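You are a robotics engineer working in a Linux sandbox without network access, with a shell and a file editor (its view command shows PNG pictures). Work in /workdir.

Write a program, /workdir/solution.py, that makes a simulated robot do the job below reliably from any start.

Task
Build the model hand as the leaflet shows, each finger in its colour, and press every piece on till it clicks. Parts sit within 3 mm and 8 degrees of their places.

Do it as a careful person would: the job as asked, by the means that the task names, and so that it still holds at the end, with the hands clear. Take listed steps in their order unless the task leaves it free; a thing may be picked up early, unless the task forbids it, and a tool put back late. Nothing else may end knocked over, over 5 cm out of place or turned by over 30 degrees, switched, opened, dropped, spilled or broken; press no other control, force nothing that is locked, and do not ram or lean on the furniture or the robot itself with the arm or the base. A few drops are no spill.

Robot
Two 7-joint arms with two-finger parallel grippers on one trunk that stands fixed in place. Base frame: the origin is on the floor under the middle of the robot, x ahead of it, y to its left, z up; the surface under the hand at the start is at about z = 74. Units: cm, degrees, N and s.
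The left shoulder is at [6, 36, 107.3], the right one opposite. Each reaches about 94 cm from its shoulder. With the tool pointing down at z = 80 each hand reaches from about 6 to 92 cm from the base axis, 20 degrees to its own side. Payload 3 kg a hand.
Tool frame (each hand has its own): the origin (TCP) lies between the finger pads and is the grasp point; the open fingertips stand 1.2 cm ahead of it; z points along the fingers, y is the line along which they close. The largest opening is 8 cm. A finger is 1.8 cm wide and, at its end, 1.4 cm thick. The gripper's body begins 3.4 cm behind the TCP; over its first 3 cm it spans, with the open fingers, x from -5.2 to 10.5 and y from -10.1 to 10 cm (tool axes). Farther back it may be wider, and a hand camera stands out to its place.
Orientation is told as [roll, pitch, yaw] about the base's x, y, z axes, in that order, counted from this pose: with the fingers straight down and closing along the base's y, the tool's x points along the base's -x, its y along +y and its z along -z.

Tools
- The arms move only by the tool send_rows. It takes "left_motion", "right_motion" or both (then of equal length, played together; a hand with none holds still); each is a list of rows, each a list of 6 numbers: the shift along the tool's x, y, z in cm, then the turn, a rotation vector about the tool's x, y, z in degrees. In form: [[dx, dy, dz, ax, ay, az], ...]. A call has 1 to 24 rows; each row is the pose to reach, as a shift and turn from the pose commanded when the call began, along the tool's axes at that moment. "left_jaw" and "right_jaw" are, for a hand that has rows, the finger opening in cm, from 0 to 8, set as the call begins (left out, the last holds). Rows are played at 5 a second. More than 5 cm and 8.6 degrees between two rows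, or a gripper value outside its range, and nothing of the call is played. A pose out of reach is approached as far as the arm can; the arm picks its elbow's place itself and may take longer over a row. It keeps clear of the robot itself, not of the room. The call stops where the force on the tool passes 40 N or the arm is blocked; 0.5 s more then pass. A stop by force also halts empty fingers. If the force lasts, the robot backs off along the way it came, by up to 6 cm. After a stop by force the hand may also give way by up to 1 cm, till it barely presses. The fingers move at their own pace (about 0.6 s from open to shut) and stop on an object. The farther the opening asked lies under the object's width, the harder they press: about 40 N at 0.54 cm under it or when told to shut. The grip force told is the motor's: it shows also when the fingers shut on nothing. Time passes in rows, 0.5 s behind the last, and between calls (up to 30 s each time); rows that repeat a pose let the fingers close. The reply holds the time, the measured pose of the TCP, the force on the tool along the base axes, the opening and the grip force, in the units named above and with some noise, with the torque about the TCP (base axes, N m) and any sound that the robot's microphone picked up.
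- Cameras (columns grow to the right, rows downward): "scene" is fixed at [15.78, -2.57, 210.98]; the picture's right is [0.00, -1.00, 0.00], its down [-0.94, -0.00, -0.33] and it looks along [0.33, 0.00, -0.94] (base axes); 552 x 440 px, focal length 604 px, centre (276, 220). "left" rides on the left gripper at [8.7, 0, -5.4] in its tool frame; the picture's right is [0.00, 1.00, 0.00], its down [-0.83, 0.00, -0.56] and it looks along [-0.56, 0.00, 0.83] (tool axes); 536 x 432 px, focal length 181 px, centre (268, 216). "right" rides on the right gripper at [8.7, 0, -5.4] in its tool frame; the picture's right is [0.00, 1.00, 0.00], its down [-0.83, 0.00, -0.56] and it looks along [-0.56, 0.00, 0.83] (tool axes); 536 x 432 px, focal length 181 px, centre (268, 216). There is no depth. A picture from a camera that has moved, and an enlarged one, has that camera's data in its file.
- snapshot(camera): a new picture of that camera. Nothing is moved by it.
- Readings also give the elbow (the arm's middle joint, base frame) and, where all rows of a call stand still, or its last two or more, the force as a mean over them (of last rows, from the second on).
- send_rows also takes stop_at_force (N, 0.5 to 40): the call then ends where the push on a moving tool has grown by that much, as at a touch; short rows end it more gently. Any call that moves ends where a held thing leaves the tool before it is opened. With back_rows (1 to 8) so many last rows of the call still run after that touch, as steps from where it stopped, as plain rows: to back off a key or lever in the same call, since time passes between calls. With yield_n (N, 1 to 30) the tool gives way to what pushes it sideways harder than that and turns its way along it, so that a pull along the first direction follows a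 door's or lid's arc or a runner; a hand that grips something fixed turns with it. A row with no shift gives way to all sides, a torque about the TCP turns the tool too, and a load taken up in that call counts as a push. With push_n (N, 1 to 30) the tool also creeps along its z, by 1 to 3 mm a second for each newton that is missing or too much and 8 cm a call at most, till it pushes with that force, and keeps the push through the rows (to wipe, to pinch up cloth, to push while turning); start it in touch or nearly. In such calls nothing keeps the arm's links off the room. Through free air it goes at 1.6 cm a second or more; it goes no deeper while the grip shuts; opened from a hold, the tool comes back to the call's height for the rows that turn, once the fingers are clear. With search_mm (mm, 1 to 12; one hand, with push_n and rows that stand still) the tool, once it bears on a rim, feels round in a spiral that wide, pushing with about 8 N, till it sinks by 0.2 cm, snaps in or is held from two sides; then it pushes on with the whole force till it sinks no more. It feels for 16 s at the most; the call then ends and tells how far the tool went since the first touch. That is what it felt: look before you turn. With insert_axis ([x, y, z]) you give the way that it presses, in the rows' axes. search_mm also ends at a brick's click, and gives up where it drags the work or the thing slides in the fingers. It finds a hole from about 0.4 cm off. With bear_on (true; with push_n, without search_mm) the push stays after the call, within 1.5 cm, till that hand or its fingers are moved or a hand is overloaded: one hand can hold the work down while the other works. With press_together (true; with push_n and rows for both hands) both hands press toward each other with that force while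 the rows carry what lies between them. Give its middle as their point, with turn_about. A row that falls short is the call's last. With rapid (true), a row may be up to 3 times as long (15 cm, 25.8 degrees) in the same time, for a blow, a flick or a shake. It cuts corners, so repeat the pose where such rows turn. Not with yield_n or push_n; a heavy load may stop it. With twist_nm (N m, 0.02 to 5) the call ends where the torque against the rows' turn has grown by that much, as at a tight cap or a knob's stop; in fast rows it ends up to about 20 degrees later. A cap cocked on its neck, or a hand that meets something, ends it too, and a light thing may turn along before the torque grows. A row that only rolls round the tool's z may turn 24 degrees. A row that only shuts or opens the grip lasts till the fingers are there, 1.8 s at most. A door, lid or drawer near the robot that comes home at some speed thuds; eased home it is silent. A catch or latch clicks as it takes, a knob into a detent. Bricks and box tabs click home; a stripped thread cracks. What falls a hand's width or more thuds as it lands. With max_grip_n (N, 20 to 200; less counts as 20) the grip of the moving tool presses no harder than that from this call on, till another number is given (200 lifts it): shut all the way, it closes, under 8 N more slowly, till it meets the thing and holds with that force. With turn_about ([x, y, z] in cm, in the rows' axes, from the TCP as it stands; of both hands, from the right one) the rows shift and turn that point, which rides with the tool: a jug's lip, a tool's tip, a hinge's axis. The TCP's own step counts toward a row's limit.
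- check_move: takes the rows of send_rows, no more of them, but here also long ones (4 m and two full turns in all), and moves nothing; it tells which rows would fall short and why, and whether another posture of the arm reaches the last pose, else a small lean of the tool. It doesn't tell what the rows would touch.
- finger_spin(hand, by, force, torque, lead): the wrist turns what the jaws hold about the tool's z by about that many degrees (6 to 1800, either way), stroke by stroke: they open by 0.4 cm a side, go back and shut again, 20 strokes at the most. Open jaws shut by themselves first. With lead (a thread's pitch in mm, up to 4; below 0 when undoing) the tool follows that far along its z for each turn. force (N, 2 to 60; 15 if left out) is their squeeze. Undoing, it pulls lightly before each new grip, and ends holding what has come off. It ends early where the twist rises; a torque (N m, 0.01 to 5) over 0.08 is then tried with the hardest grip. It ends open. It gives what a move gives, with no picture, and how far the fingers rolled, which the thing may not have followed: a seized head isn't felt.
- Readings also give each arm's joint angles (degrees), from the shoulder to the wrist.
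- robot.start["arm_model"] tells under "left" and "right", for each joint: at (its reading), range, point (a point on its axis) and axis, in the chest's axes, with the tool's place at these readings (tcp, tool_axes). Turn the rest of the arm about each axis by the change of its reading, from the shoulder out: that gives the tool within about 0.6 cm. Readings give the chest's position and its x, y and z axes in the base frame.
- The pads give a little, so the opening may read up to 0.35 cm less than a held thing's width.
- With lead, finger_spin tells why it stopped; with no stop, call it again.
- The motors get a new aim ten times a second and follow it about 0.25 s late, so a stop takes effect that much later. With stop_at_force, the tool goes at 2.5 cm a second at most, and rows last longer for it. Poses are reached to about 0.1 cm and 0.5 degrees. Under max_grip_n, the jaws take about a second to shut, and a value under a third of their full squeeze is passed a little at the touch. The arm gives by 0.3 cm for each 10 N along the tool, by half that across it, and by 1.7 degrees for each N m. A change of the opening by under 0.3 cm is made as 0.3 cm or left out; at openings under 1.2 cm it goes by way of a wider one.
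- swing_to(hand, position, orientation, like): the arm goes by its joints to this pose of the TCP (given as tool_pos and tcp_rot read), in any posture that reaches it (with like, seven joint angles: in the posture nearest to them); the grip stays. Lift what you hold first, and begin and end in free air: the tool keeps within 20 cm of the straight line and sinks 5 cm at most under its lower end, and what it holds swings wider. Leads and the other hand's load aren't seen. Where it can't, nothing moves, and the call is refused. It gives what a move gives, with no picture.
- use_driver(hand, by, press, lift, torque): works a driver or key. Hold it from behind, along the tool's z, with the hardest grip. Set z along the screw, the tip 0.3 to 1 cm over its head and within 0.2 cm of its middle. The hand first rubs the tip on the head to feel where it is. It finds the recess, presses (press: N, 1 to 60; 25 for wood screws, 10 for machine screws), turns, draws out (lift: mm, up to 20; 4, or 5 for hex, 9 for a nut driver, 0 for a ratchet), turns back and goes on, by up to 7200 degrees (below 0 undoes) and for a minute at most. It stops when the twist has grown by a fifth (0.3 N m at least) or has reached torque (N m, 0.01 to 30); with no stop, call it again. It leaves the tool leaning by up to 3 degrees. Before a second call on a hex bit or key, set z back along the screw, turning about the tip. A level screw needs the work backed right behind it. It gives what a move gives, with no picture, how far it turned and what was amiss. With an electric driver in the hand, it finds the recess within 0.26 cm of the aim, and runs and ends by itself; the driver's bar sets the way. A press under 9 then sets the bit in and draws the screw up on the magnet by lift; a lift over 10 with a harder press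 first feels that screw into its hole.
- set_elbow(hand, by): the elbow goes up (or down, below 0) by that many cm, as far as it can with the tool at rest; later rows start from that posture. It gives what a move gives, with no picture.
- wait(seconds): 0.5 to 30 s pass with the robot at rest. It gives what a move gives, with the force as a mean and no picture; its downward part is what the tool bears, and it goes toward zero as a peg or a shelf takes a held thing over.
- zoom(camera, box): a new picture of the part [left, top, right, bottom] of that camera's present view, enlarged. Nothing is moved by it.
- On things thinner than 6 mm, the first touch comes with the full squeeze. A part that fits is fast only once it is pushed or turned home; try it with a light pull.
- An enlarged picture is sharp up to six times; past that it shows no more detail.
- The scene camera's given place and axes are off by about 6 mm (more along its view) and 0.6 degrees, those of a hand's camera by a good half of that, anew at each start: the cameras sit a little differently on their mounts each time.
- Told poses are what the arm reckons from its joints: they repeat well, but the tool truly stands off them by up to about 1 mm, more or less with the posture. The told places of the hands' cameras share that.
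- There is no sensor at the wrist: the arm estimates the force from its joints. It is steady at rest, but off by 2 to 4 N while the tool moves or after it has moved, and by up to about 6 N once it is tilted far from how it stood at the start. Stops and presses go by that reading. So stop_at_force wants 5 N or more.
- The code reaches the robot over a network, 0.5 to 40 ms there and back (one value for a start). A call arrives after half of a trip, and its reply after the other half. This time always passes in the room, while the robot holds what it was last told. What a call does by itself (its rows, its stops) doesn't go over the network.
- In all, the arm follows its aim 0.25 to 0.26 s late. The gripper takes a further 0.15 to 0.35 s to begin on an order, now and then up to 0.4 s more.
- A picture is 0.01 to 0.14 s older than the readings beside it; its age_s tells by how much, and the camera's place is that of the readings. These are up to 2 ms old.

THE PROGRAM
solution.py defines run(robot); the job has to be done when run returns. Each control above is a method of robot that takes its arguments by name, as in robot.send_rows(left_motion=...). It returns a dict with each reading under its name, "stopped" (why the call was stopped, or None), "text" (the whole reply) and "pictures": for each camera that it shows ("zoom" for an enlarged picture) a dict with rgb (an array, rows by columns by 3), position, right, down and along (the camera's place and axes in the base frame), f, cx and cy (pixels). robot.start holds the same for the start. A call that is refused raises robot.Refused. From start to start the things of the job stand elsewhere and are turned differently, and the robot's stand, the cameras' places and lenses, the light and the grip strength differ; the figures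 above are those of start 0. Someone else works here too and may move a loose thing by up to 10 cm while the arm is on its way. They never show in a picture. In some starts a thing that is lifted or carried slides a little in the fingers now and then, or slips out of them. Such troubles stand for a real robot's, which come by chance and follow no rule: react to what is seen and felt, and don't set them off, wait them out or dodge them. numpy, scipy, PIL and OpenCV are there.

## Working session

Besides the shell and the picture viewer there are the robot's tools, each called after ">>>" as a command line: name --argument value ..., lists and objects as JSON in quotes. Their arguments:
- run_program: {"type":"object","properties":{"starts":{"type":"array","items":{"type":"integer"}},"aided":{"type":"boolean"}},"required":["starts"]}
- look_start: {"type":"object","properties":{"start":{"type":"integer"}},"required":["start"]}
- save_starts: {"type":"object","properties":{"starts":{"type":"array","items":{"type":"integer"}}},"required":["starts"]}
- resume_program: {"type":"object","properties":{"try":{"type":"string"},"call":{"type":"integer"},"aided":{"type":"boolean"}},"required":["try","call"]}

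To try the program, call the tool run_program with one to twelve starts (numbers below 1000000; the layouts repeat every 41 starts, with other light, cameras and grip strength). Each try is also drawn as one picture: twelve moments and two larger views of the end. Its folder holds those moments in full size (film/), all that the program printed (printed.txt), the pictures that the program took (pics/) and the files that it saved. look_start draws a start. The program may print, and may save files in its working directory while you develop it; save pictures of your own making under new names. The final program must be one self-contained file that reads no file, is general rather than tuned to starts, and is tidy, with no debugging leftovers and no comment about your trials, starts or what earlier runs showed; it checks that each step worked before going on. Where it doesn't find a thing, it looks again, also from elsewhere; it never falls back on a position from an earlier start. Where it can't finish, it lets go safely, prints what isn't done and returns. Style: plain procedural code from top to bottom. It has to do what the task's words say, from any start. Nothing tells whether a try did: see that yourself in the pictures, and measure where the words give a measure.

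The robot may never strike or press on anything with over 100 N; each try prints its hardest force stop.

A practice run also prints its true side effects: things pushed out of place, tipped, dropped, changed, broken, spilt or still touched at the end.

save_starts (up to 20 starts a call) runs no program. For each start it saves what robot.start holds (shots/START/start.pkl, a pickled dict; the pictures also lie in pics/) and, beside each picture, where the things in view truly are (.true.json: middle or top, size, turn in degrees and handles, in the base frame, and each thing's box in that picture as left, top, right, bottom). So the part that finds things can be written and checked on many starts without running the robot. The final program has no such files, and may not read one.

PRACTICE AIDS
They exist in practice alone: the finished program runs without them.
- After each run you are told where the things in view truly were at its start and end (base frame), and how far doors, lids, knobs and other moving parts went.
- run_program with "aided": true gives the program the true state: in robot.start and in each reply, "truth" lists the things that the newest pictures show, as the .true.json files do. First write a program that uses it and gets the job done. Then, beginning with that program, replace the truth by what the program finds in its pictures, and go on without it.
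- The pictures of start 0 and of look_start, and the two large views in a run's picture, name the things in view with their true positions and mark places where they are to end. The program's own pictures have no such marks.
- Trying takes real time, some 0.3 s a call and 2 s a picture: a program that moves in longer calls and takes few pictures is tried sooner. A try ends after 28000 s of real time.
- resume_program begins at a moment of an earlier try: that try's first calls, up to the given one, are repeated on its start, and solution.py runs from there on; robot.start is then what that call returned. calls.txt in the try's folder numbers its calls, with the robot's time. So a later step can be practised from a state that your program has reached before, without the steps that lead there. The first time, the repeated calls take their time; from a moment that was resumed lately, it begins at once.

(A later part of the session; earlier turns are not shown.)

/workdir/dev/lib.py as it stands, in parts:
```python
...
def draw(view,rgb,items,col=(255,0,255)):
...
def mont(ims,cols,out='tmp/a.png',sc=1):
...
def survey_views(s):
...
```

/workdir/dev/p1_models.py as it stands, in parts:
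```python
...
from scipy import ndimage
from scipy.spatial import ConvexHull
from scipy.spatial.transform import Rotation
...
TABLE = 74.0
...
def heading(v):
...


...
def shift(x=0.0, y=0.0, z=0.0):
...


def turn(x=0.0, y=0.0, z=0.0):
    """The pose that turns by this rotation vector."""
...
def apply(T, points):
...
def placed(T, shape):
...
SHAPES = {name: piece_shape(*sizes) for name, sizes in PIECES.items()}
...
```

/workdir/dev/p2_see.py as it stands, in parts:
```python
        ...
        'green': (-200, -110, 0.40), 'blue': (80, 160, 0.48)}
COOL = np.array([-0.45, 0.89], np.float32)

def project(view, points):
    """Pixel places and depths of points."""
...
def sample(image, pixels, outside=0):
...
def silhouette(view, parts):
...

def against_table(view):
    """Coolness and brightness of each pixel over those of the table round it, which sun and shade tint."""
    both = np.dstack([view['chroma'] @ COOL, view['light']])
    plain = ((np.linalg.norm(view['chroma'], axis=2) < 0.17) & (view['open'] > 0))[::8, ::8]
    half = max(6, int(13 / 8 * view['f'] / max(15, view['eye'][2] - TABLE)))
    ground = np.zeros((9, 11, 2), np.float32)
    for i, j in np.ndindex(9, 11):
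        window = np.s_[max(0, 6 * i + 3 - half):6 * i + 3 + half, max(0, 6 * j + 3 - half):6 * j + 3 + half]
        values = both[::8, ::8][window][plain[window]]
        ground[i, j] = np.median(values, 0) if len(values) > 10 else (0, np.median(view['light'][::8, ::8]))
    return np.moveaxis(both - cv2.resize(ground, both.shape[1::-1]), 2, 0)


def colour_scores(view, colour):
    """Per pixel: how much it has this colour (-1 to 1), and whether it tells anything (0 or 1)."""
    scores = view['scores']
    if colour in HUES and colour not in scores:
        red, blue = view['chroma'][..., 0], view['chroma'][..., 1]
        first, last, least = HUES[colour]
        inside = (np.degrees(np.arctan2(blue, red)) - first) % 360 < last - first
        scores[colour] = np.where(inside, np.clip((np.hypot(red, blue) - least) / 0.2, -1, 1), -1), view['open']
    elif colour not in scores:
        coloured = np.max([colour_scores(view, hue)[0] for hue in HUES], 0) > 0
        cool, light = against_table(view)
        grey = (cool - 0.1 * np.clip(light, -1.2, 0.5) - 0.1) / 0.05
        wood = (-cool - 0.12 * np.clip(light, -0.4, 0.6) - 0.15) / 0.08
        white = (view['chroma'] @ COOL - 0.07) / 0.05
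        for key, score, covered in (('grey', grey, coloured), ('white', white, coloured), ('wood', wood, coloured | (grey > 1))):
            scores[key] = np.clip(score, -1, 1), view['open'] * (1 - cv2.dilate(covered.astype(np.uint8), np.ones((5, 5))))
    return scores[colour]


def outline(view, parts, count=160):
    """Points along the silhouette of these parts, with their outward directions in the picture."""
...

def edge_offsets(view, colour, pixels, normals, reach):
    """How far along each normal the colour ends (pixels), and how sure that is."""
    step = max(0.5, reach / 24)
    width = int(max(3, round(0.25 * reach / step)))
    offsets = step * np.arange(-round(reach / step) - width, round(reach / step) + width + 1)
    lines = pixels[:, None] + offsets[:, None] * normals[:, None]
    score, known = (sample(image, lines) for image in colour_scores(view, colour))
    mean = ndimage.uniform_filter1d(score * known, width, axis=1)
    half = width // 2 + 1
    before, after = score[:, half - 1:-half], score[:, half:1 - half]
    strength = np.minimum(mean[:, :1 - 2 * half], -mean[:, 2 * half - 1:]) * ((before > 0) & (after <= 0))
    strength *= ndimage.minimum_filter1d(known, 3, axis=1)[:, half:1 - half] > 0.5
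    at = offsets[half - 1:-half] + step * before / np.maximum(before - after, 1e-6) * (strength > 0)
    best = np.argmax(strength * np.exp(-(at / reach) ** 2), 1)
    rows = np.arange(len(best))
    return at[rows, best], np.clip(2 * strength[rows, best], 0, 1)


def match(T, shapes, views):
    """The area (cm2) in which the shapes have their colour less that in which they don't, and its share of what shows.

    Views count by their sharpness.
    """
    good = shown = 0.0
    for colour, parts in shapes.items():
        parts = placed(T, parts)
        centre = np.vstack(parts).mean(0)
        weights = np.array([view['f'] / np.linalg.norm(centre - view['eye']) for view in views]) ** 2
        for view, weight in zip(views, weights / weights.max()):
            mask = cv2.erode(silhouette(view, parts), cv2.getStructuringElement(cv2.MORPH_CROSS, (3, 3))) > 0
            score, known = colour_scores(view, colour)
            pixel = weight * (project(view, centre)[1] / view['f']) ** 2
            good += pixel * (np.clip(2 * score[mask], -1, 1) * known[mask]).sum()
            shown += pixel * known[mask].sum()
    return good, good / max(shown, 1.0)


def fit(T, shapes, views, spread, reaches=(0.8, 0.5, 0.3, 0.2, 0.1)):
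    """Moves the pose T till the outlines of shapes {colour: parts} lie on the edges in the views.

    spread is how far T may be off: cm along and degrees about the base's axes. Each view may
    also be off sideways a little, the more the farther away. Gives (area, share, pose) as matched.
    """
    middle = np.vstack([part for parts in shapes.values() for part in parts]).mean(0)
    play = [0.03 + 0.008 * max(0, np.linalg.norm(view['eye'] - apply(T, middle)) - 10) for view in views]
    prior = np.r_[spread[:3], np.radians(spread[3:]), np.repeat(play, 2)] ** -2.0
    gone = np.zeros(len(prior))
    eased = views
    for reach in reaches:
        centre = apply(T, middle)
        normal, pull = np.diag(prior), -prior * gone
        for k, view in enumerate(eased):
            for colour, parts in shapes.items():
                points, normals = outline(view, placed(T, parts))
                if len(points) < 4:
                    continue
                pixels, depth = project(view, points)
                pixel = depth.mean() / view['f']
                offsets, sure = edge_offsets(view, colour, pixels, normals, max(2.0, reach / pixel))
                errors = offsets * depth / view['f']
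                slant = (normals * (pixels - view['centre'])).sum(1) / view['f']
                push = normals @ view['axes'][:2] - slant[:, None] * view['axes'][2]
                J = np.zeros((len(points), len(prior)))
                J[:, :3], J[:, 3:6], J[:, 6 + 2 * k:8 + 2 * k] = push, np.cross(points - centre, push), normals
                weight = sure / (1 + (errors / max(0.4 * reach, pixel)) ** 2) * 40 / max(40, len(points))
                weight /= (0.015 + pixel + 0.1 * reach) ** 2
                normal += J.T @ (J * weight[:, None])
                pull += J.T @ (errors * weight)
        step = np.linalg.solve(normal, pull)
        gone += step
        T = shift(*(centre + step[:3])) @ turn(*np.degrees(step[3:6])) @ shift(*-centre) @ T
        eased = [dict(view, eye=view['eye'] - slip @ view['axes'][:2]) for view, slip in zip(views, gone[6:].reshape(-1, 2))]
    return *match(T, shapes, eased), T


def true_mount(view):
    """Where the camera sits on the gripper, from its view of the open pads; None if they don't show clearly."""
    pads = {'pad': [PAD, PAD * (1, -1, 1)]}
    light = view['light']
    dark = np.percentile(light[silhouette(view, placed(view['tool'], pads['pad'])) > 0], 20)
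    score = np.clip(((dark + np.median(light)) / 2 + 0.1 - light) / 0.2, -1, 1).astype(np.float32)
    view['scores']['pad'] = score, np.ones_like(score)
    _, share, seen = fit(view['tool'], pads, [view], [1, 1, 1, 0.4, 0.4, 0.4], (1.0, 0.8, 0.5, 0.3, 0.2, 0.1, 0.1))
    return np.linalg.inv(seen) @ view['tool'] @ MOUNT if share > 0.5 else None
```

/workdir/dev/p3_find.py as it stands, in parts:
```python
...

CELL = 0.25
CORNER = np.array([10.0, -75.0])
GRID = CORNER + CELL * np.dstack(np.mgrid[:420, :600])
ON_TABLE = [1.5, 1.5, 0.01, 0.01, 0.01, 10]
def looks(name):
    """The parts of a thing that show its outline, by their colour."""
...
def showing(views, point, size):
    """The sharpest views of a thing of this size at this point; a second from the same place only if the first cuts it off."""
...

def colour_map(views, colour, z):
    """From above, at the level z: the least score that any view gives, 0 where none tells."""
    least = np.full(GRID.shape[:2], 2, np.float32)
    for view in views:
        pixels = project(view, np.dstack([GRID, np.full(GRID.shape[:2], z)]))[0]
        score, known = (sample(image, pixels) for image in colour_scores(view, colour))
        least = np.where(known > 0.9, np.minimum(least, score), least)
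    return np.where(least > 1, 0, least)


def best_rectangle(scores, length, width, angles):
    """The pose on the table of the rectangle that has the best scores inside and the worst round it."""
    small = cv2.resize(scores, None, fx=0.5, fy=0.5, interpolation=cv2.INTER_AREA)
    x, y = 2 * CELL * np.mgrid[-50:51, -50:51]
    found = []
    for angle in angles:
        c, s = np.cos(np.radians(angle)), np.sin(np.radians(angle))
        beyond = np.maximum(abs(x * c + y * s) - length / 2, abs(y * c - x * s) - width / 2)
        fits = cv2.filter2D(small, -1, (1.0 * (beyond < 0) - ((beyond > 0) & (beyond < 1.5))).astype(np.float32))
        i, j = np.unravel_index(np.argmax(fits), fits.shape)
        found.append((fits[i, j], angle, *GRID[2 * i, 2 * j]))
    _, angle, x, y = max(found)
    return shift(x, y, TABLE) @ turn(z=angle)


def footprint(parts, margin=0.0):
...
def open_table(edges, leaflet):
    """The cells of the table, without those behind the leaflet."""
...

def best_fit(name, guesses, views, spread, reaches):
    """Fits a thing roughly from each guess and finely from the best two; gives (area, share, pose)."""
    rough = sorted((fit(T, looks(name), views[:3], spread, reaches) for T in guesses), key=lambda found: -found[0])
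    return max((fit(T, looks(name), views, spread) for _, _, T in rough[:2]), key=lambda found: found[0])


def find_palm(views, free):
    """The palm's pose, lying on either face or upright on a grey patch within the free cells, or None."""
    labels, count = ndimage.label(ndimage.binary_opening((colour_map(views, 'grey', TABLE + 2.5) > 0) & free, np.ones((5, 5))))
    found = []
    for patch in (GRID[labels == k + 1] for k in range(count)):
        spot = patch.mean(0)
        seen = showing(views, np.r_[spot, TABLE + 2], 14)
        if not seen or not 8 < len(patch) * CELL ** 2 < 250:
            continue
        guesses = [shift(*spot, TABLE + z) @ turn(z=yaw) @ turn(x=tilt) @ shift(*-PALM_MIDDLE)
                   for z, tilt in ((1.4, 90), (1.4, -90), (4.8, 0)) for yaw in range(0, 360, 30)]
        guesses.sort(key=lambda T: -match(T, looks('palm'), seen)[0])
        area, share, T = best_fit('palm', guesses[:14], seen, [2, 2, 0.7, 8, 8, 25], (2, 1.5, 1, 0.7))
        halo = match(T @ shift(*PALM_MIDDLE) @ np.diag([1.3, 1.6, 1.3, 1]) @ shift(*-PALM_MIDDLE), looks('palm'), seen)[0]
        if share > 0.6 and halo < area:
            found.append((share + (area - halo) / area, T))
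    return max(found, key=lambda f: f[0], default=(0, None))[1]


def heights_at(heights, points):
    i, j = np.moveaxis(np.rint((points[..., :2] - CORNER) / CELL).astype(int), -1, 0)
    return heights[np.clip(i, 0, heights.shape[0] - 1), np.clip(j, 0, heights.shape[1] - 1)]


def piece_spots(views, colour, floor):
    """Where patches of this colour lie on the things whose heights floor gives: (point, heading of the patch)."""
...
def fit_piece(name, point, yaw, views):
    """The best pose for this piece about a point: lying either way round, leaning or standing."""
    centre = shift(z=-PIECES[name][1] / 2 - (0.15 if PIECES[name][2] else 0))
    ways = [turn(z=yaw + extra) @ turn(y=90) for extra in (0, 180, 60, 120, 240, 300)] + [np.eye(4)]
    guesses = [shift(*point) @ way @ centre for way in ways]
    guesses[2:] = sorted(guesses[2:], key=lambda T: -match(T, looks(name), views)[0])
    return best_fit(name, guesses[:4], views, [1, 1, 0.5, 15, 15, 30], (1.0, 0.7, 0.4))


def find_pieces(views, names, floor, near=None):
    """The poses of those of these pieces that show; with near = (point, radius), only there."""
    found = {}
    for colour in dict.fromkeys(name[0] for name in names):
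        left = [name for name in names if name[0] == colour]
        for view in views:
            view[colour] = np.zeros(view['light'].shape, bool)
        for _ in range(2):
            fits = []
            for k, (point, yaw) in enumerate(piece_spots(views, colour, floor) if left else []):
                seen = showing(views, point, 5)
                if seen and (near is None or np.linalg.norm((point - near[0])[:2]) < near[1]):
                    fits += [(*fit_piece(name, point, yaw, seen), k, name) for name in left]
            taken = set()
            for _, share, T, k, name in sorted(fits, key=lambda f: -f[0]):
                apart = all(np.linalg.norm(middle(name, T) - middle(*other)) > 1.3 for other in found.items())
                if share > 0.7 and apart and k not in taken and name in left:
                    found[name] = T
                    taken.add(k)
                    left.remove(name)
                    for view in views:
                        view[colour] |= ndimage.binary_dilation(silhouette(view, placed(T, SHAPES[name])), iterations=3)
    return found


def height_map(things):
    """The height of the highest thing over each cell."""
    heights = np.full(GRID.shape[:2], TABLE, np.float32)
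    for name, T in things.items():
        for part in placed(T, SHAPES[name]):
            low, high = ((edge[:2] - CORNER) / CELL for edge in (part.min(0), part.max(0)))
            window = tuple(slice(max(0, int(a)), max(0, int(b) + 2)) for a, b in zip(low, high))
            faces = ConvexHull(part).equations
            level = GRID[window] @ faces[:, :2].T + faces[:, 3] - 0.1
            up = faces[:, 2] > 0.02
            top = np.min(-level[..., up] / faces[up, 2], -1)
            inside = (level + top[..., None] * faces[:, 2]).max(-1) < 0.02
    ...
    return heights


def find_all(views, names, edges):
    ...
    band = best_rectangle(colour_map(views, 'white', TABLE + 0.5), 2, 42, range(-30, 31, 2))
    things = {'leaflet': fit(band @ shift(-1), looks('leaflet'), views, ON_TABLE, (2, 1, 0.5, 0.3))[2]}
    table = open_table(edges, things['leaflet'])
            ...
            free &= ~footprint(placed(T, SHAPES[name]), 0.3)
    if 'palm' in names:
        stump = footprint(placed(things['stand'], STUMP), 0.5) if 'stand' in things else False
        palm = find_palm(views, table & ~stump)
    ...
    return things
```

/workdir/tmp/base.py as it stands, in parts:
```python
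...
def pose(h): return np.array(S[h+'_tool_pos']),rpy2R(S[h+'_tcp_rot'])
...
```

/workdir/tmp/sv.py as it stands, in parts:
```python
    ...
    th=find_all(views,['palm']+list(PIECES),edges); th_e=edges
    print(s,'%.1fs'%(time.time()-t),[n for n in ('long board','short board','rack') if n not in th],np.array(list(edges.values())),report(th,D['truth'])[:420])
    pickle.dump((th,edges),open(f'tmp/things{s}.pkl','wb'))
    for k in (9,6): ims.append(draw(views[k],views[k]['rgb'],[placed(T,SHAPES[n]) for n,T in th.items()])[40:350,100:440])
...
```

```bash
cd /workdir; python - <<'E'
s=open('dev/p2_see.py').read()
s=s.replace("""    also be off sideways a little, the more the farther away. Gives (area, share, pose) as matched.""","""    also be off sideways a little, the more the farther away, and blur may move all its edges in
    or out. Gives (area, share, pose) as matched.""")
s=s.replace("""    prior = np.r_[spread[:3], np.radians(spread[3:]), np.repeat(play, 2)] ** -2.0
    gone = np.zeros(len(prior))
""","""    prior = np.r_[spread[:3], np.radians(spread[3:]), np.ravel([(side, side, BLUR) for side in play])] ** -2.0
    gone = np.zeros(len(prior))
""")
s=s.replace("errors = offsets * depth / view['f']","errors = (offsets - gone[8 + 3 * k]) * depth / view['f']")
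s=s.replace("J[:, :3], J[:, 3:6], J[:, 6 + 2 * k:8 + 2 * k] = push, np.cross(points - centre, push), normals","""J[:, :6] = np.c_[push, np.cross(points - centre, push)]
                J[:, 6 + 3 * k:9 + 3 * k] = np.c_[normals, depth / view['f']]""")
s=s.replace("""        eased = [dict(view, eye=view['eye'] - slip @ view['axes'][:2]) for view, slip in zip(views, gone[6:].reshape(-1, 2))]""","""        slips = gone[6:].reshape(-1, 3)[:, :2]
        eased = [dict(view, eye=view['eye'] - slip @ view['axes'][:2]) for view, slip in zip(views, slips)]""")
s=s.replace("COOL = np","BLUR = 1.0\nCOOL = np")
s=s.replace("max(2.0, reach / pixel))","max(3.0, reach / pixel))")
open('dev/p2_see.py','w').write(s)
s=open('dev/p3_find.py').read()
s=s.replace("if 'stand' in things else False","if 'stand' in things else np.False_")
open('dev/p3_find.py','w').write(s)
E
python tmp/sv.py 0 1 3 5 7 8 12 14 18 24 30 31; cat > tmp/w.py <<'E'
exec(open('/workdir/dev/lib.py').read())
ims=[]
for s,k in ((14,2),(14,1),(30,7),(30,11),(3,7),(12,8)):
    D,cams,views=survey_views(s); v=views[k]; th=pickle.load(open(f'tmp/things{s}.pkl','rb'))[0]
    ims.append(draw(v,v['rgb'],[placed(T,SHAPES[n]) for n,T in th.items()]))
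    g,kg=colour_scores(v,'grey'); w,kw=colour_scores(v,'wood'); ims.append((np.dstack([g*127+128,(1-kg)*128,w*127+128])).astype(np.uint8))
mont(ims,4,sc=0.7)
E
python tmp/w.py
```

```text
0 4.3s [] [ 21.5   57.75 -61.75] stand [-0.03 -0.12] -0.2 | palm [ 0.01 -0.05 -0.11] yaw 0.2 tilt 91.4/90
1 3.9s [] [ 26.75  63.25 -57.  ] stand [ 0.03 -0.04] 0.1 | palm [ 0.13 -0.02  0.14] yaw 0.2 tilt 92.3/90
3 3.8s [] [ 26.5   58.5  -61.75] stand [0.11 0.11] 0.5 | palm [ 0.03  0.03 -0.31] yaw -3.2 tilt 102.6/84 | MISSING ('blue', 'middle')
5 4.0s [] [ 27.  53. -67.] stand [ 0.33 -0.17] 0.7 | palm [ 0.42 -0.03  0.12] yaw 0.4 tilt 87.4/90 | red tip [ 0.05 -0.46  0.34] a178 t85/92 | orange middle [0.07 0.19 0.57] a1 t89/89 | orange tip [0.21 0.04 0.21] a15 t106/92 | blue tip [-0.02 -0.07  0.31] a176 t93/90
7 3.7s [] [ 21.5   58.   -61.75] stand [ 0.25 -0.32] -0.2 | palm [-0.1  -0.08 -0.21] yaw 0.5 tilt 86.8/87 | green knuckle [-0.15  0.03  0.27] a179 t91/89
8 3.9s [] [ 21.5   57.75 -61.5 ] stand [0.01 0.06] -0.1 | palm [-0.15  0.15 -0.14] yaw -0.4 tilt 3.0/0 | orange tip [-0.2  -0.3   0.33] a175 t84/92 | blue knuckle [-0.38 -0.    0.54] a8 t81/89
12 3.6s [] [ 26.25  58.25 -61.5 ] stand [-0.09  0.17] 0.0 | palm [-0.02  0.03 -0.2 ] yaw -6.2 tilt 83.3/86
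14 4.5s [] [ 31.75  53.25 -66.25] MISSING stand | palm [ 11.25 -31.6    4.04] yaw 110.9 tilt 12.1/90 | MISSING ('orange', 'tip') | yellow tip [ 0.01  0.26 -0.28] a13 t104/92
18 3.8s [] [ 26.75  53.5  -67.  ] stand [0.12 0.12] -0.1 | palm [0.05 0.05 0.03] yaw 0.6 tilt 1.9/0 | MISSING ('orange', 'middle') | orange tip [-0.09  0.09 -0.02] a20 t126/130
24 3.6s [] [ 21.5   68.25 -52.  ] stand [-0.21  0.08] -0.4 | palm [-0.2   0.03 -0.26] yaw 0.3 tilt 89.7/90
30 3.3s ['rack'] [ 21.75  58.75 -61.75] stand [0.07 0.16] -0.2 | MISSING palm
31 3.8s [] [ 21.5   62.75 -57.  ] stand [-0.26  0.08] 0.1 | palm [ 0.11 -0.02  0.08] yaw 0.7 tilt 97.1/93
```

View /workdir/tmp/a.png

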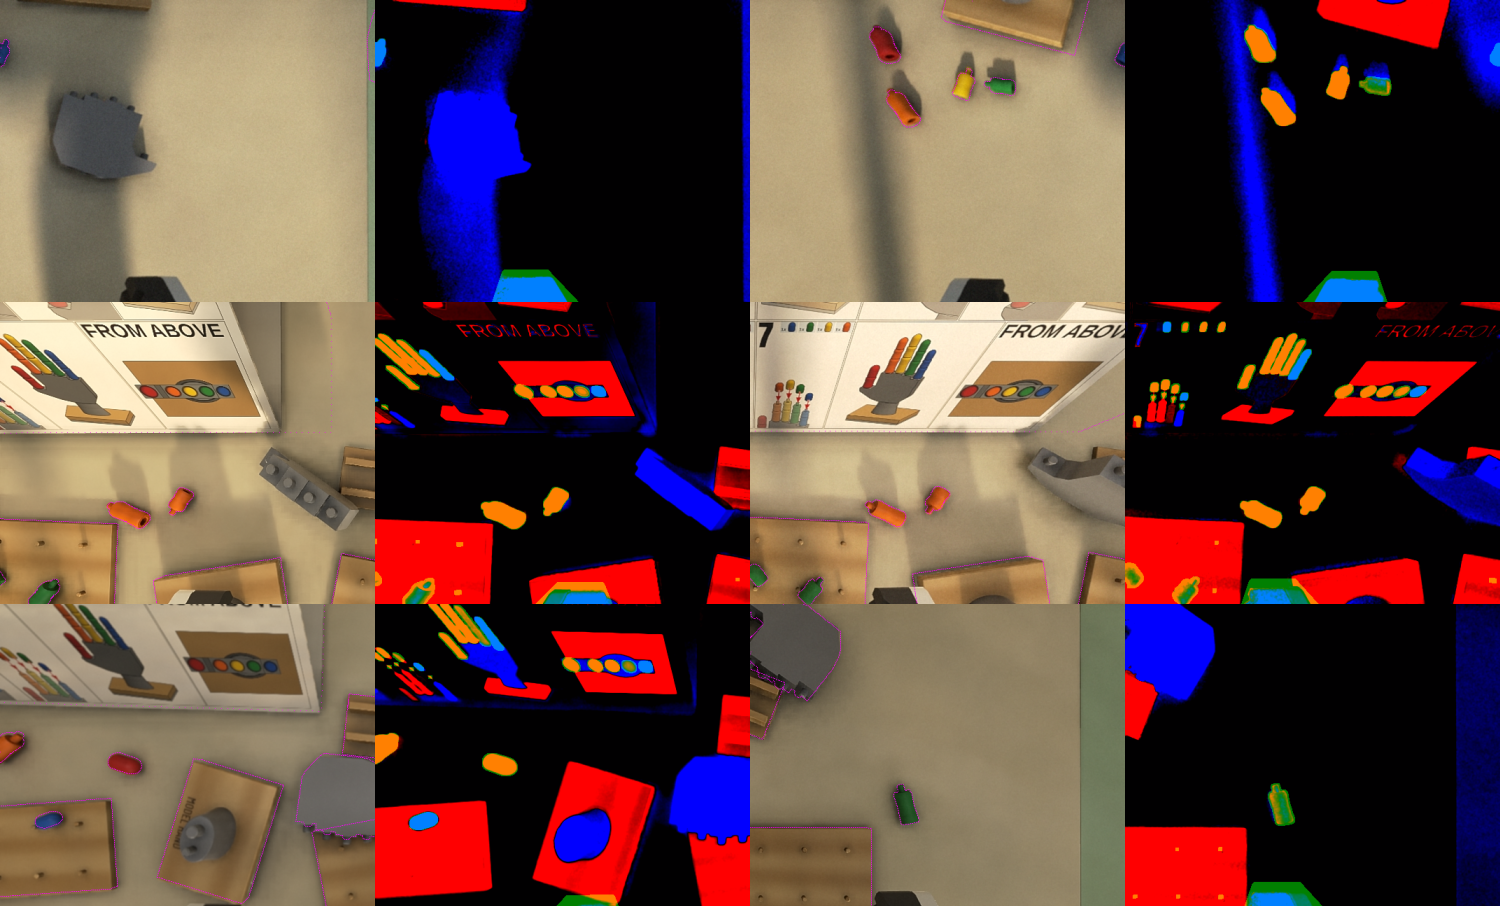

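```bash
cd /workdir; python - <<'E'
s=open('dev/p2_see.py').read()
a=s.index('def edge_offsets'); b=s.index('def true_mount')
s=s[:a]+'''def edge_offsets(view, colour, pixels, normals, reach):
    """How far along each normal the colour steps down (pixels), how clearly, and whether the place shows."""
    step = max(0.5, reach / 24)
    width = int(round(max(2.5, 0.2 * reach) / step))
    count = int(round(reach / step)) + width
    offsets = step * np.arange(-count, count + 1)
    lines = pixels[:, None] + offsets[:, None] * normals[:, None]
    score, known = (sample(image, lines) for image in colour_scores(view, colour))
    drop = -ndimage.correlate1d(score, np.sign(np.arange(-width, width + 1)) / width, axis=1)
    known = ndimage.minimum_filter1d(known, 2 * width + 1, axis=1) > 0.5
    peaks = known & (drop >= ndimage.maximum_filter1d(drop, 3, axis=1)) & (abs(offsets) <= reach)
    rows = np.arange(len(pixels))
    best = np.clip(np.argmax(peaks * np.minimum(drop, 4) * np.exp(-(offsets / reach) ** 2), 1), 1, 2 * count - 1)
    before, at, after = (drop[rows, best + k] for k in (-1, 0, 1))
    fine = np.clip((after - before) / np.maximum(2 * (2 * at - before - after), 1e-6), -0.5, 0.5)
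    return offsets[best] + step * fine, np.clip(1.5 * at - 0.5, 0, 1) * peaks[rows, best], known[:, count]


def filling(T, shapes, views):
    """How far the shapes are filled with their colour in these views, from -1 to 1."""
    good = shown = 0.0
    for colour, parts in shapes.items():
        for view in views:
            mask = cv2.erode(silhouette(view, placed(T, parts)), np.ones((3, 3))) > 0
            score, known = colour_scores(view, colour)
            good += (np.clip(2 * score[mask], -1, 1) * known[mask]).sum()
            shown += known[mask].sum()
    return good / max(shown, 10.0)


def fit(T, shapes, views, spread, reaches=(0.8, 0.5, 0.3, 0.2, 0.1, 0.1)):
    """Moves the pose T till the outlines of shapes {colour: parts} lie on the edges in the views.

    spread is how far T may be off: cm along and degrees about the base's axes. Each view may
    also be off sideways a little, the more the farther away, and blur may move all its edges in
    or out. Gives the fit's quality (0 to 1) and the pose.
    """
    middle = np.vstack([part for parts in shapes.values() for part in parts]).mean(0)
    play = [0.03 + 0.008 * max(0, np.linalg.norm(view['eye'] - apply(T, middle)) - 10) for view in views]
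    prior = np.r_[spread[:3], np.radians(spread[3:]), np.ravel([(side, side, BLUR) for side in play])] ** -2.0
    gone = np.zeros(len(prior))
    eased = views
    for reach in reaches:
        centre = apply(T, middle)
        normal, pull = np.diag(prior), -prior * gone
        met, shown = 0.0, 1e-9
        for k, view in enumerate(eased):
            for colour, parts in shapes.items():
                points, normals = outline(view, placed(T, parts))
                if len(points) < 4:
                    continue
                pixels, depth = project(view, points)
                pixel = depth.mean() / view['f']
                offsets, sure, known = edge_offsets(view, colour, pixels, normals, max(3.0, reach / pixel))
                errors = (offsets - gone[8 + 3 * k]) * depth / view['f']
                slant = (normals * (pixels - view['centre'])).sum(1) / view['f']
                push = normals @ view['axes'][:2] - slant[:, None] * view['axes'][2]
                J = np.zeros((len(points), len(prior)))
                J[:, :6] = np.c_[push, np.cross(points - centre, push)]
                J[:, 6 + 3 * k:9 + 3 * k] = np.c_[normals, depth / view['f']]
                weight = sure / (1 + (errors / max(0.4 * reach, pixel)) ** 2) * 40 / max(40, len(points))
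                weight /= (0.015 + pixel + 0.1 * reach) ** 2
                normal += J.T @ (J * weight[:, None])
                pull += J.T @ (errors * weight)
                met += np.mean(sure * known * np.exp(-(errors / max(0.5 * reach, 0.05 + pixel)) ** 2)) / pixel ** 2
                shown += (0.85 * known.mean() + 0.15) / pixel ** 2
        step = np.linalg.solve(normal, pull)
        gone += step
        T = shift(*(centre + step[:3])) @ turn(*np.degrees(step[3:6])) @ shift(*-centre) @ T
        slips = gone[6:].reshape(-1, 3)[:, :2]
        eased = [dict(view, eye=view['eye'] - slip @ view['axes'][:2]) for view, slip in zip(views, slips)]
    return met / shown * np.clip(0.4 + filling(T, shapes, eased), 0, 1), T


'''+s[b:]
s=s.replace("_, share, seen = fit(","quality, seen = fit(").replace("if share > 0.5 else None","if quality > 0.4 else None")
s=s.replace("scores[key] = np.clip(score, -1, 1), view","scores[key] = np.clip(score, -2, 6 if key == 'grey' else 1), view")
s=s.replace("how much it has this colour (-1 to 1)","how much it has this colour (above 0 if it has)")
open('dev/p2_see.py','w').write(s)
s=open('dev/p3_find.py').read()
a=s.index('def colour_map'); b=s.index('def best_rectangle')
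s=s[:a]+'''def colour_map(views, colour, z):
    """From above, at the level z: the score that most views give at least, 0 where none tells."""
    points = np.dstack([GRID, np.full(GRID.shape[:2], z)])
    maps = []
    for view in views:
        score, known = (sample(image, project(view, points)[0]) for image in colour_scores(view, colour))
        maps.append(np.where(known > 0.9, score, np.inf))
    maps = np.sort(maps, 0)
    told = np.isfinite(maps).sum(0)
    return np.where(told > 0, np.take_along_axis(maps, told[None] // 4, 0)[0], 0).astype(np.float32)


'''+s[b:]
s=s.replace("small = cv2.resize(scores,","small = cv2.resize(np.clip(scores, -1, 1),")
a=s.index('def best_fit'); b=s.index('def heights_at')
s=s[:a]+'''def best_fit(name, guesses, views, spread, reaches):
    """Fits a thing roughly from each guess and finely from the best three; gives (quality, pose)."""
    rough = sorted((fit(T, looks(name), views[:2], spread, reaches) for T in guesses), key=lambda found: -found[0])
    return max((fit(T, looks(name), views, spread) for _, T in rough[:3]), key=lambda found: found[0])


def find_palm(views, free):
    """The palm's pose, lying on either face or upright on a grey patch within the free cells, or None."""
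    grey = colour_map(views, 'grey', TABLE + 2.5)
    spots, found = [], [(0.4, None)]
    for least in (0, 2, 3.5):
        labels, count = ndimage.label(ndimage.binary_opening((grey > least) & free, np.ones((5, 5))))
        for patch in (GRID[labels == k + 1] for k in range(count)):
            spot = patch.mean(0)
            if 8 < len(patch) * CELL ** 2 < 200 and all(np.linalg.norm(spot - other) > 1.5 for other in spots):
                spots.append(spot)
    for spot in spots:
        seen = showing(views, np.r_[spot, TABLE + 2], 14)
        guesses = [shift(*spot, TABLE + z) @ turn(z=yaw) @ turn(x=tilt) @ shift(*-PALM_MIDDLE)
                   for z, tilt in ((1.4, 90), (1.4, -90), (4.8, 0)) for yaw in range(0, 360, 30)]
        if seen:
            found.append(best_fit('palm', guesses, seen, [2, 2, 0.7, 8, 8, 25], (2, 1.5, 1, 0.7, 0.5)))
    return max(found, key=lambda f: f[0])[1]


'''+s[b:]
s=s.replace("""    guesses = [shift(*point) @ way @ centre for way in ways]
    guesses[2:] = sorted(guesses[2:], key=lambda T: -match(T, looks(name), views)[0])
    return best_fit(name, guesses[:4], views, [1, 1, 0.5, 15, 15, 30], (1.0, 0.7, 0.4))""","""    return best_fit(name, [shift(*point) @ way @ centre for way in ways], views, [1, 1, 0.5, 15, 15, 30], (1.0, 0.7, 0.4, 0.2))""")
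s=s.replace("for _, share, T, k, name in sorted","for quality, T, k, name in sorted").replace("if share > 0.7 and apart","if quality > 0.45 and apart")
a=s.index("    things = {'leaflet'"); b=s.index("    if 'palm' in names")
s=s[:a]+'''    things = {'leaflet': fit(band @ shift(-1), looks('leaflet'), views, ON_TABLE, (2, 1, 0.5, 0.3))[1]}
    table = open_table(edges, things['leaflet'])
    wood = np.where(table, colour_map(views, 'wood', TABLE + 1.2), -1)
    for name in ('long board', 'short board', 'stand', 'rack'):
        length, width, _ = np.ptp(SHAPES[name][0], axis=0)
        untried, found = wood.copy(), []
        for _ in range(3):
            T = best_rectangle(untried, length, width, range(0, 180, 5))
            untried[footprint(placed(T, SHAPES[name]))] = -1
            found.append(fit(T, looks(name), showing(views, T[:3, 3], length), ON_TABLE, (1.2, 0.8, 0.5, 0.3, 0.2)))
        quality, T = max(found, key=lambda f: f[0])
        DEBUG.append((name, [round(f[0], 2) for f in found]))
        if quality > 0.25:
            things[name] = T
            wood[footprint(placed(T, SHAPES[name]), 0.3)] = -1
'''+s[b:]
s=s.replace("    return max(found, key=lambda f: f[0])[1]","    DEBUG.append(('palm', [round(f[0], 2) for f in found[1:]]))\n    return max(found, key=lambda f: f[0])[1]")
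s=s.replace("                    found[name] = T\n","                    found[name] = T\n                    DEBUG.append(round(quality * 100))\n")
s=s.replace("CELL = 0.25","DEBUG = []\nCELL = 0.25")
open('dev/p3_find.py','w').write(s)
s=open('tmp/sv.py').read()
s=s.replace("    pickle.dump(","    print('   ',str([[int(x*100) for x in d[1]] if isinstance(d,tuple) else d for d in DEBUG]).replace(',','')); DEBUG.clear()\n    pickle.dump(").replace("np.array(list(edges.values())),","")
open('tmp/sv.py','w').write(s)
E
python tmp/sv.py 0 1 3 5 7 8 12 14 18 24 30 31
```

```text
0 5.8s [] stand [-0.02 -0.16] -0.1 | palm [ 0.08 -0.04 -0.16] yaw 0.0 tilt 90.9/90
    [[85 80 19] [91 68 11] [66 32 0] [81 0 0] [69] 99 81 99 96 93 93 93 93 92 90 83 98 93 90]
1 5.4s [] stand [ 0.03 -0.02] 0.1 | palm [ 0.18 -0.09  0.06] yaw 0.3 tilt 92.5/90
    [[76 37 27] [73 70 21] [74 22 0] [73 0 0] [79] 95 92 98 85 85 95 93 81 98 94 92 95 92 85]
3 5.2s [] stand [0.1  0.12] 0.5 | palm [-0.05  0.09  0.04] yaw 0.7 tilt 84.3/84 | MISSING ('blue', 'middle')
    [[77 35 25] [68 65 51] [64 51 0] [69 0 0] [57] 99 93 92 91 79 97 94 92 99 92 91 98 88]
5 5.5s [] stand [ 0.33 -0.16] 0.7 | palm [ 0.47 -0.    0.  ] yaw 0.2 tilt 87.8/90 | orange middle [0.2  0.2  0.19] a18 t106/89 | blue knuckle [0.23 0.24 0.29] a63 t26/89 | blue tip [-0.01 -0.05  0.31] a177 t93/90
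    [[72 43 45] [86 43 9] [82 2 0] [69 0 0] [71 8] 99 89 96 94 75 98 88 85 99 92 91 92 90 81]
7 5.5s [] stand [ 0.24 -0.2 ] 0.0 | palm [-0.06 -0.13 -0.26] yaw 0.5 tilt 86.8/87 | green knuckle [-0.14  0.    0.18] a179 t91/89
    [[74 56 22] [88 62 22] [74 25 0] [74 0 0] [81] 97 92 99 89 86 97 91 90 93 91 80 98 89 88]
8 5.9s [] stand [-0.01  0.03] -0.0 | palm [-0.15  0.12 -0.24] yaw -0.5 tilt 3.1/0
    [[78 39 30] [85 63 0] [79 1 0] [79 0 0] [78 72] 99 92 95 90 85 98 92 71 98 95 93 94 89 80]
12 5.6s [] stand [-0.1   0.16] 0.0 | palm [-0.07  0.1  -0.1 ] yaw 0.2 tilt 82.8/86
    [[69 30 28] [85 65 8] [73 9 0] [64 0 0] [62 32] 98 96 98 95 71 98 95 85 98 96 81 95 94 89]
14 6.7s [] stand [0.1  0.11] 0.1 | palm [-0.02  0.01 -0.37] yaw 0.3 tilt 95.7/90 | yellow tip [ 0.01  0.26 -0.29] a13 t104/92 | blue knuckle [-28.42  -0.47  -0.07] a88 t90/89 | blue middle [27.86  1.24  0.48] a85 t94/89
    [[82 26 22] [61 68 1] [79 2 0] [67 0 0] [1 14 64 67] 99 90 93 90 85 98 91 91 96 91 89 98 75 51]
18 5.6s [] stand [0.09 0.1 ] -0.1 | palm [ 0.07  0.02 -0.06] yaw 0.6 tilt 1.7/0 | orange tip [-0.1   0.09  0.  ] a20 t126/130
    [[87 57 16] [92 68 1] [74 5 0] [80 0 0] [80 0 0 0] 95 76 95 95 53 99 96 93 99 95 92 99 94 91]
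24 5.0s [] stand [-0.21  0.08] -0.4 | palm [-0.17 -0.   -0.3 ] yaw 0.6 tilt 89.6/90
    [[94 55 23] [74 53 2] [68 2 0] [81 4 0] [68] 99 92 97 92 92 98 96 93 98 93 93 99 94 68]
30 5.3s ['rack'] stand [0.09 0.15] -0.2 | MISSING palm
    [[72 37 27] [76 67 0] [72 0 0] [3 0 0] [19] 99 94 95 95 93 98 93 91 94 88 83 97 91 81]
31 5.3s [] stand [-0.24  0.07] 0.1 | palm [ 0.12  0.03 -0.19] yaw 0.3 tilt 95.0/93
    [[79 46 56] [87 59 6] [87 49 0] [68 0 0] [54] 97 95 96 95 90 94 93 91 96 94 91 87 86 73]
```

```bash
cd /workdir; cat > tmp/w.py <<'E'
exec(open('/workdir/dev/lib.py').read())
ims=[]
D,cams,views=survey_views(30); th,edges=pickle.load(open(f'tmp/things30.pkl','rb'))
print(th['leaflet'][:3,3],heading(th['leaflet'][:,0]))
t=open_table(edges,th['leaflet'])
for c,z in (('white',.5),('wood',1.2),('grey',2.5)):
    m=colour_map(views,c,74+z); ims.append(np.dstack([np.clip(m*127+128,0,255)]*2+[t*128]).astype(np.uint8)[::-1,::-1])
mont(ims,3,sc=0.8)
E
python tmp/w.py
```

```text
[82.8   3.45 74.  ] -0.0020578636006555752
```

View /workdir/tmp/a.png

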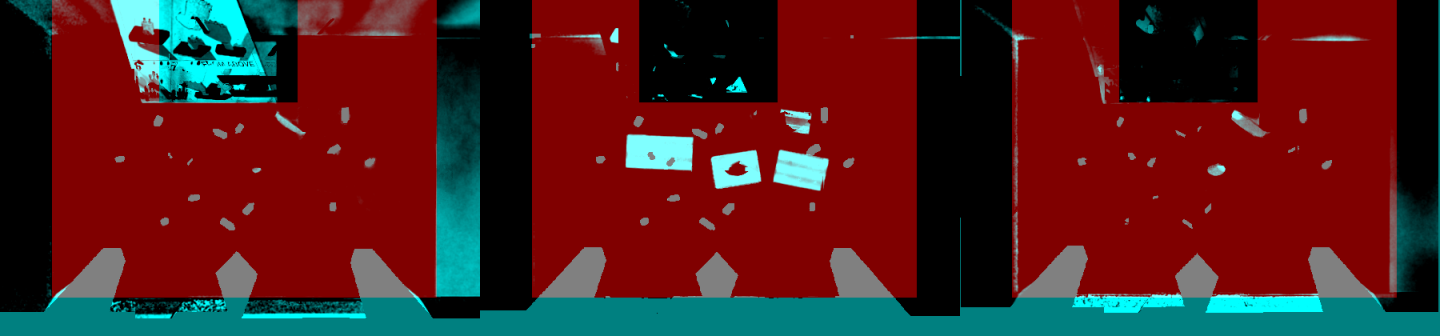

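```bash
cd /workdir; python - <<'E'
s=open('dev/p2_see.py').read()
a=s.index('def against_table'); b=s.index('def colour_scores')
s=s[:a]+'''def against_table(view):
    """Per pixel: its whiteness, and its coolness and brightness over those of the table round it, which sun and shade tint."""
    both = np.dstack([view['chroma'] @ COOL, view['light']])
    few = both[::8, ::8]
    plain = ((np.linalg.norm(view['chroma'], axis=2) < 0.17) & (view['open'] > 0))[::8, ::8]
    usual = np.median(few[plain], 0) if plain.sum() > 50 else np.array([0, np.median(few[..., 1])], np.float32)
    white = (both - usual) @ np.array([1, 0.2], np.float32)
    plain &= white[::8, ::8] < 0.08
    half = max(6, int(13 / 8 * view['f'] / max(15, view['eye'][2] - TABLE)))
    ground = np.zeros((9, 11, 2), np.float32)
    for i, j in np.ndindex(9, 11):
        window = np.s_[max(0, 6 * i + 3 - half):6 * i + 3 + half, max(0, 6 * j + 3 - half):6 * j + 3 + half]
        ground[i, j] = np.median(few[window][plain[window]], 0) if plain[window].sum() > 10 else usual
    return white, *np.moveaxis(both - cv2.resize(ground, both.shape[1::-1]), 2, 0)


'''+s[b:]
s=s.replace("cool, light = against_table(view)","white, cool, light = against_table(view)").replace("white = (view['chroma'] @ COOL - 0.07) / 0.05","white = (white - 0.07) / 0.04")
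s=s.replace("""** 2)) / pixel ** 2
                shown += (0.85 * known.mean() + 0.15) / pixel ** 2""","""** 2)) / pixel
                shown += (0.7 * known.mean() + 0.3) / pixel""")
open('dev/p2_see.py','w').write(s)
s=open('dev/p3_find.py').read()
a=s.index("    for name in ('long board'"); b=s.index("    if 'palm' in names")
s=s[:a]+'''    found = []
    for name in ('long board', 'short board', 'stand', 'rack'):
        length, width, _ = np.ptp(SHAPES[name][0], axis=0)
        untried = wood.copy()
        for _ in range(5):
            T = best_rectangle(untried, length, width, range(0, 180, 5))
            untried[footprint(placed(T, SHAPES[name][:1]), 3 if name == 'rack' else 0)] = -1
            seen = showing(views, T[:3, 3], length)
            found += [(*fit(T, looks(name), seen, ON_TABLE, (1.5, 1.2, 0.8, 0.5, 0.3, 0.2)), name)] if seen else []
        for quality, T, _ in [f for f in found if f[2] == name and f[0] > 0.3]:
            pass
'''+s[b:]
a=s.index("    found = []\n    for name in ('long board'"); b=s.index("    if 'palm' in names")
s=s[:a]+'''    things.update(find_wooden(views, wood))
'''+s[b:]
s=s.replace('''    wood = np.where(table, colour_map(views, 'wood', TABLE + 1.2), -1)
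    things.update(find_wooden(views, wood))''','''    things.update(find_wooden(views, table))''')
s=s.replace('def find_palm','''def share_out(fits, least):
    """From fits {(spot, name): (quality, pose)}, the pose for each name such that all go best with a spot of their own."""
    spots, names = (list(dict.fromkeys(key[k] for key in fits)) for k in (0, 1))
    gains = np.array([[max(0, fits[spot, name][0] - least) for name in names] for spot in spots]).reshape(len(spots), len(names))
    DEBUG.append(('x', [fits[spots[i], names[j]][0] for i, j in zip(*linear_sum_assignment(-gains))]))
    return {names[j]: fits[spots[i], names[j]][1] for i, j in zip(*linear_sum_assignment(-gains)) if gains[i, j] > 0}


def find_wooden(views, free):
    """The poses of the boards, the stand and the rack."""
    names = ('long board', 'short board', 'stand', 'rack')
    wood = np.where(free, colour_map(views, 'wood', TABLE + 1.2), -1)
    untried, fits = wood.copy(), {}
    for spot, size in enumerate(names):
        rough = best_rectangle(untried, *np.ptp(SHAPES[size][0], axis=0)[:2], range(0, 180, 5))
        seen = showing(views, rough[:3, 3], 18)
        near = np.where(footprint(placed(rough, SHAPES[size][:1]), 3), untried, -1)
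        for name in names:
            T = best_rectangle(near, *np.ptp(SHAPES[name][0], axis=0)[:2], range(0, 180, 5))
            fits[spot, name] = fit(T, looks(name), seen, ON_TABLE, (1.5, 1.2, 0.8, 0.5, 0.3, 0.2)) if seen else (0, T)
        best = max(names, key=lambda name: fits[spot, name][0])
        untried[footprint(placed(fits[spot, best][1], SHAPES[best][:1]), 0.7)] = -1
    return share_out(fits, 0.25)


def find_palm''')
a=s.index("            fits = []\n"); b=s.index("def height_map")
s=s[:a]+'''            fits = {}
            for spot, (point, yaw) in enumerate(piece_spots(views, colour, floor) if left else []):
                seen = showing(views, point, 5)
                if seen and (near is None or np.linalg.norm((point - near[0])[:2]) < near[1]):
                    fits.update({(spot, name): fit_piece(name, point, yaw, seen) for name in left})
            for name, T in share_out(fits, 0.45).items():
                if all(np.linalg.norm(middle(name, T) - middle(*other)) > 1.3 for other in found.items()):
                    found[name] = T
                    left.remove(name)
                    for view in views:
                        view[colour] |= ndimage.binary_dilation(silhouette(view, placed(T, SHAPES[name])), iterations=3)
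    return found


'''+s[b:]
open('dev/p3_find.py','w').write(s)
E
sed -i 's/^from scipy.spatial import ConvexHull/from scipy.optimize import linear_sum_assignment\nfrom scipy.spatial import ConvexHull/' dev/p1_models.py
sed -i "s/for d in DEBUG\])/for d in DEBUG if len(d[1])])/" tmp/sv.py
python tmp/sv.py 0 1 3 5 7 8 12 14 18 24 30 31; cat > tmp/w.py <<'E'
exec(open('/workdir/dev/lib.py').read())
ims=[]
D,cams,views=survey_views(30); th,edges=pickle.load(open(f'tmp/things30.pkl','rb')); t=D['truth']['printed palm']; print(t)
seen=showing(views,np.array(t['centre']),14)
q,T=fit(shift(*t['centre'])@turn(z=t['yaw'])@shift(1.7,0,-4.75),looks('palm'),seen,[2,2,1,15,15,15],(2,1.5,1,.7,.5,.3,.2,.1)); print(q)
for v in seen:
    ims.append(draw(v,v['rgb'],[placed(T,SHAPES['palm'])]))
    g,kg=colour_scores(v,'grey'); w,kw=colour_scores(v,'wood'); ims.append(np.clip(np.dstack([g*40+80,(1-kg)*128,w*127+128]),0,255).astype(np.uint8))
mont(ims,4,sc=0.7)
E
python tmp/w.py
```

```text
0 7.4s [] stand [-0.02 -0.16] -0.2 | palm [ 0.08 -0.04 -0.16] yaw 0.0 tilt 90.9/90
    [[74 87 63 61] [63 32] [99 68] [95 97 92] [92 87 92] [82 79 90] [93 97 82]]
1 6.6s [] stand [ 0.03 -0.01] 0.0 | palm [ 0.17 -0.09  0.06] yaw 0.3 tilt 92.5/90
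    [[62 57 65 62] [71 0] [84 91] [95 82 77] [76 91 92] [97 90 93] [84 93 89]]
3 6.3s [] stand [0.1  0.11] 0.6 | palm [-0.05  0.09  0.04] yaw 0.7 tilt 84.3/84 | MISSING ('blue', 'middle')
    [[64 51 60 56] [50] [92 98] [86 70 90] [89 95 93] [98 84 84] [97 84]]
5 6.8s [] stand [ 0.33 -0.16] 0.7 | palm [0.47 0.01 0.01] yaw 0.2 tilt 87.9/90 | orange middle [0.2  0.2  0.19] a18 t106/89 | blue knuckle [0.23 0.24 0.29] a63 t26/89 | blue tip [-0.01 -0.05  0.31] a177 t93/90
    [[68 79 75 69] [73 7] [84 99] [65 89 93] [97 87 79] [91 98 88] [82 93 66]]
7 6.4s [] stand [ 0.24 -0.33] -0.1 | palm [-0.06 -0.13 -0.26] yaw 0.5 tilt 86.7/87 | green knuckle [-0.09  0.1  -0.37] a177 t87/89
    [[59 82 67 72] [82] [96 86] [98 83 77] [87 88 97] [90 89 74] [97 80 85]]
8 7.2s [] stand [-0.01  0.03] -0.0 | palm [-0.15  0.12 -0.24] yaw -0.5 tilt 3.1/0
    [[66 77 72 66] [75 53] [98 89] [88 82 86] [59 89 97] [92 94 97] [81 90 86]]
12 6.9s [] stand [-0.09  0.15] 0.1 | palm [-0.08  0.1  -0.07] yaw 0.2 tilt 82.8/86
    [[53 80 67 54] [56] [95 98] [61 94 98] [84 97 94] [96 95 75] [86 85 88]]
14 9.0s ['short board'] stand [0.1 0.1] 0.1 | palm [-0.01  0.01 -0.36] yaw 0.4 tilt 95.7/90 | yellow tip [ 0.01  0.26 -0.29] a13 t104/92 | MISSING ('blue', 'knuckle') | blue middle [27.86  1.24  0.48] a85 t94/89
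    [[74 72 68 15] [1 9 56 57] [98 85] [89 77 85] [89 97 84] [96 85 85] [69 97 58] [41]]
18 7.1s [] stand [0.09 0.1 ] -0.1 | palm [ 0.07  0.02 -0.07] yaw 0.6 tilt 1.7/0 | orange tip [-0.1   0.09  0.  ] a20 t126/130
    [[77 87 75 72] [69 0 0 0] [92 67] [55 95 94] [92 98 96] [95 98 91] [94 90 98]]
24 6.8s [] stand [-0.21  0.1 ] -0.5 | palm [-0.17 -0.   -0.3 ] yaw 0.6 tilt 89.6/90
    [[86 59 68 78] [61] [98 89] [89 83 88] [95 98 88] [92 95 92] [98 58 92]]
30 7.5s ['rack'] stand [0.09 0.16] -0.2 | palm [-0.08  0.07  0.07] yaw 0.4 tilt 10.7/13
    [[57 61 68 3] [63 39] [87 98] [92 94 90] [91 83 97] [87 87 72] [90 69 95]]
31 7.3s [] stand [-0.24  0.07] 0.1 | palm [ 0.12  0.03 -0.19] yaw 0.3 tilt 95.1/93
    [[65 79 80 32] [48 0] [93 93] [94 94 81] [89 92 87] [90 93 87] [77 60 75]]
{'name': 'printed palm', 'centre': [76.3, -15.2, 78.8], 'size': [12.6, 2.4, 9.5], 'yaw': -125.0, 'tilt': 13, 'foot_top_z': [72.8, 84.8]}
0.630472501054816
```

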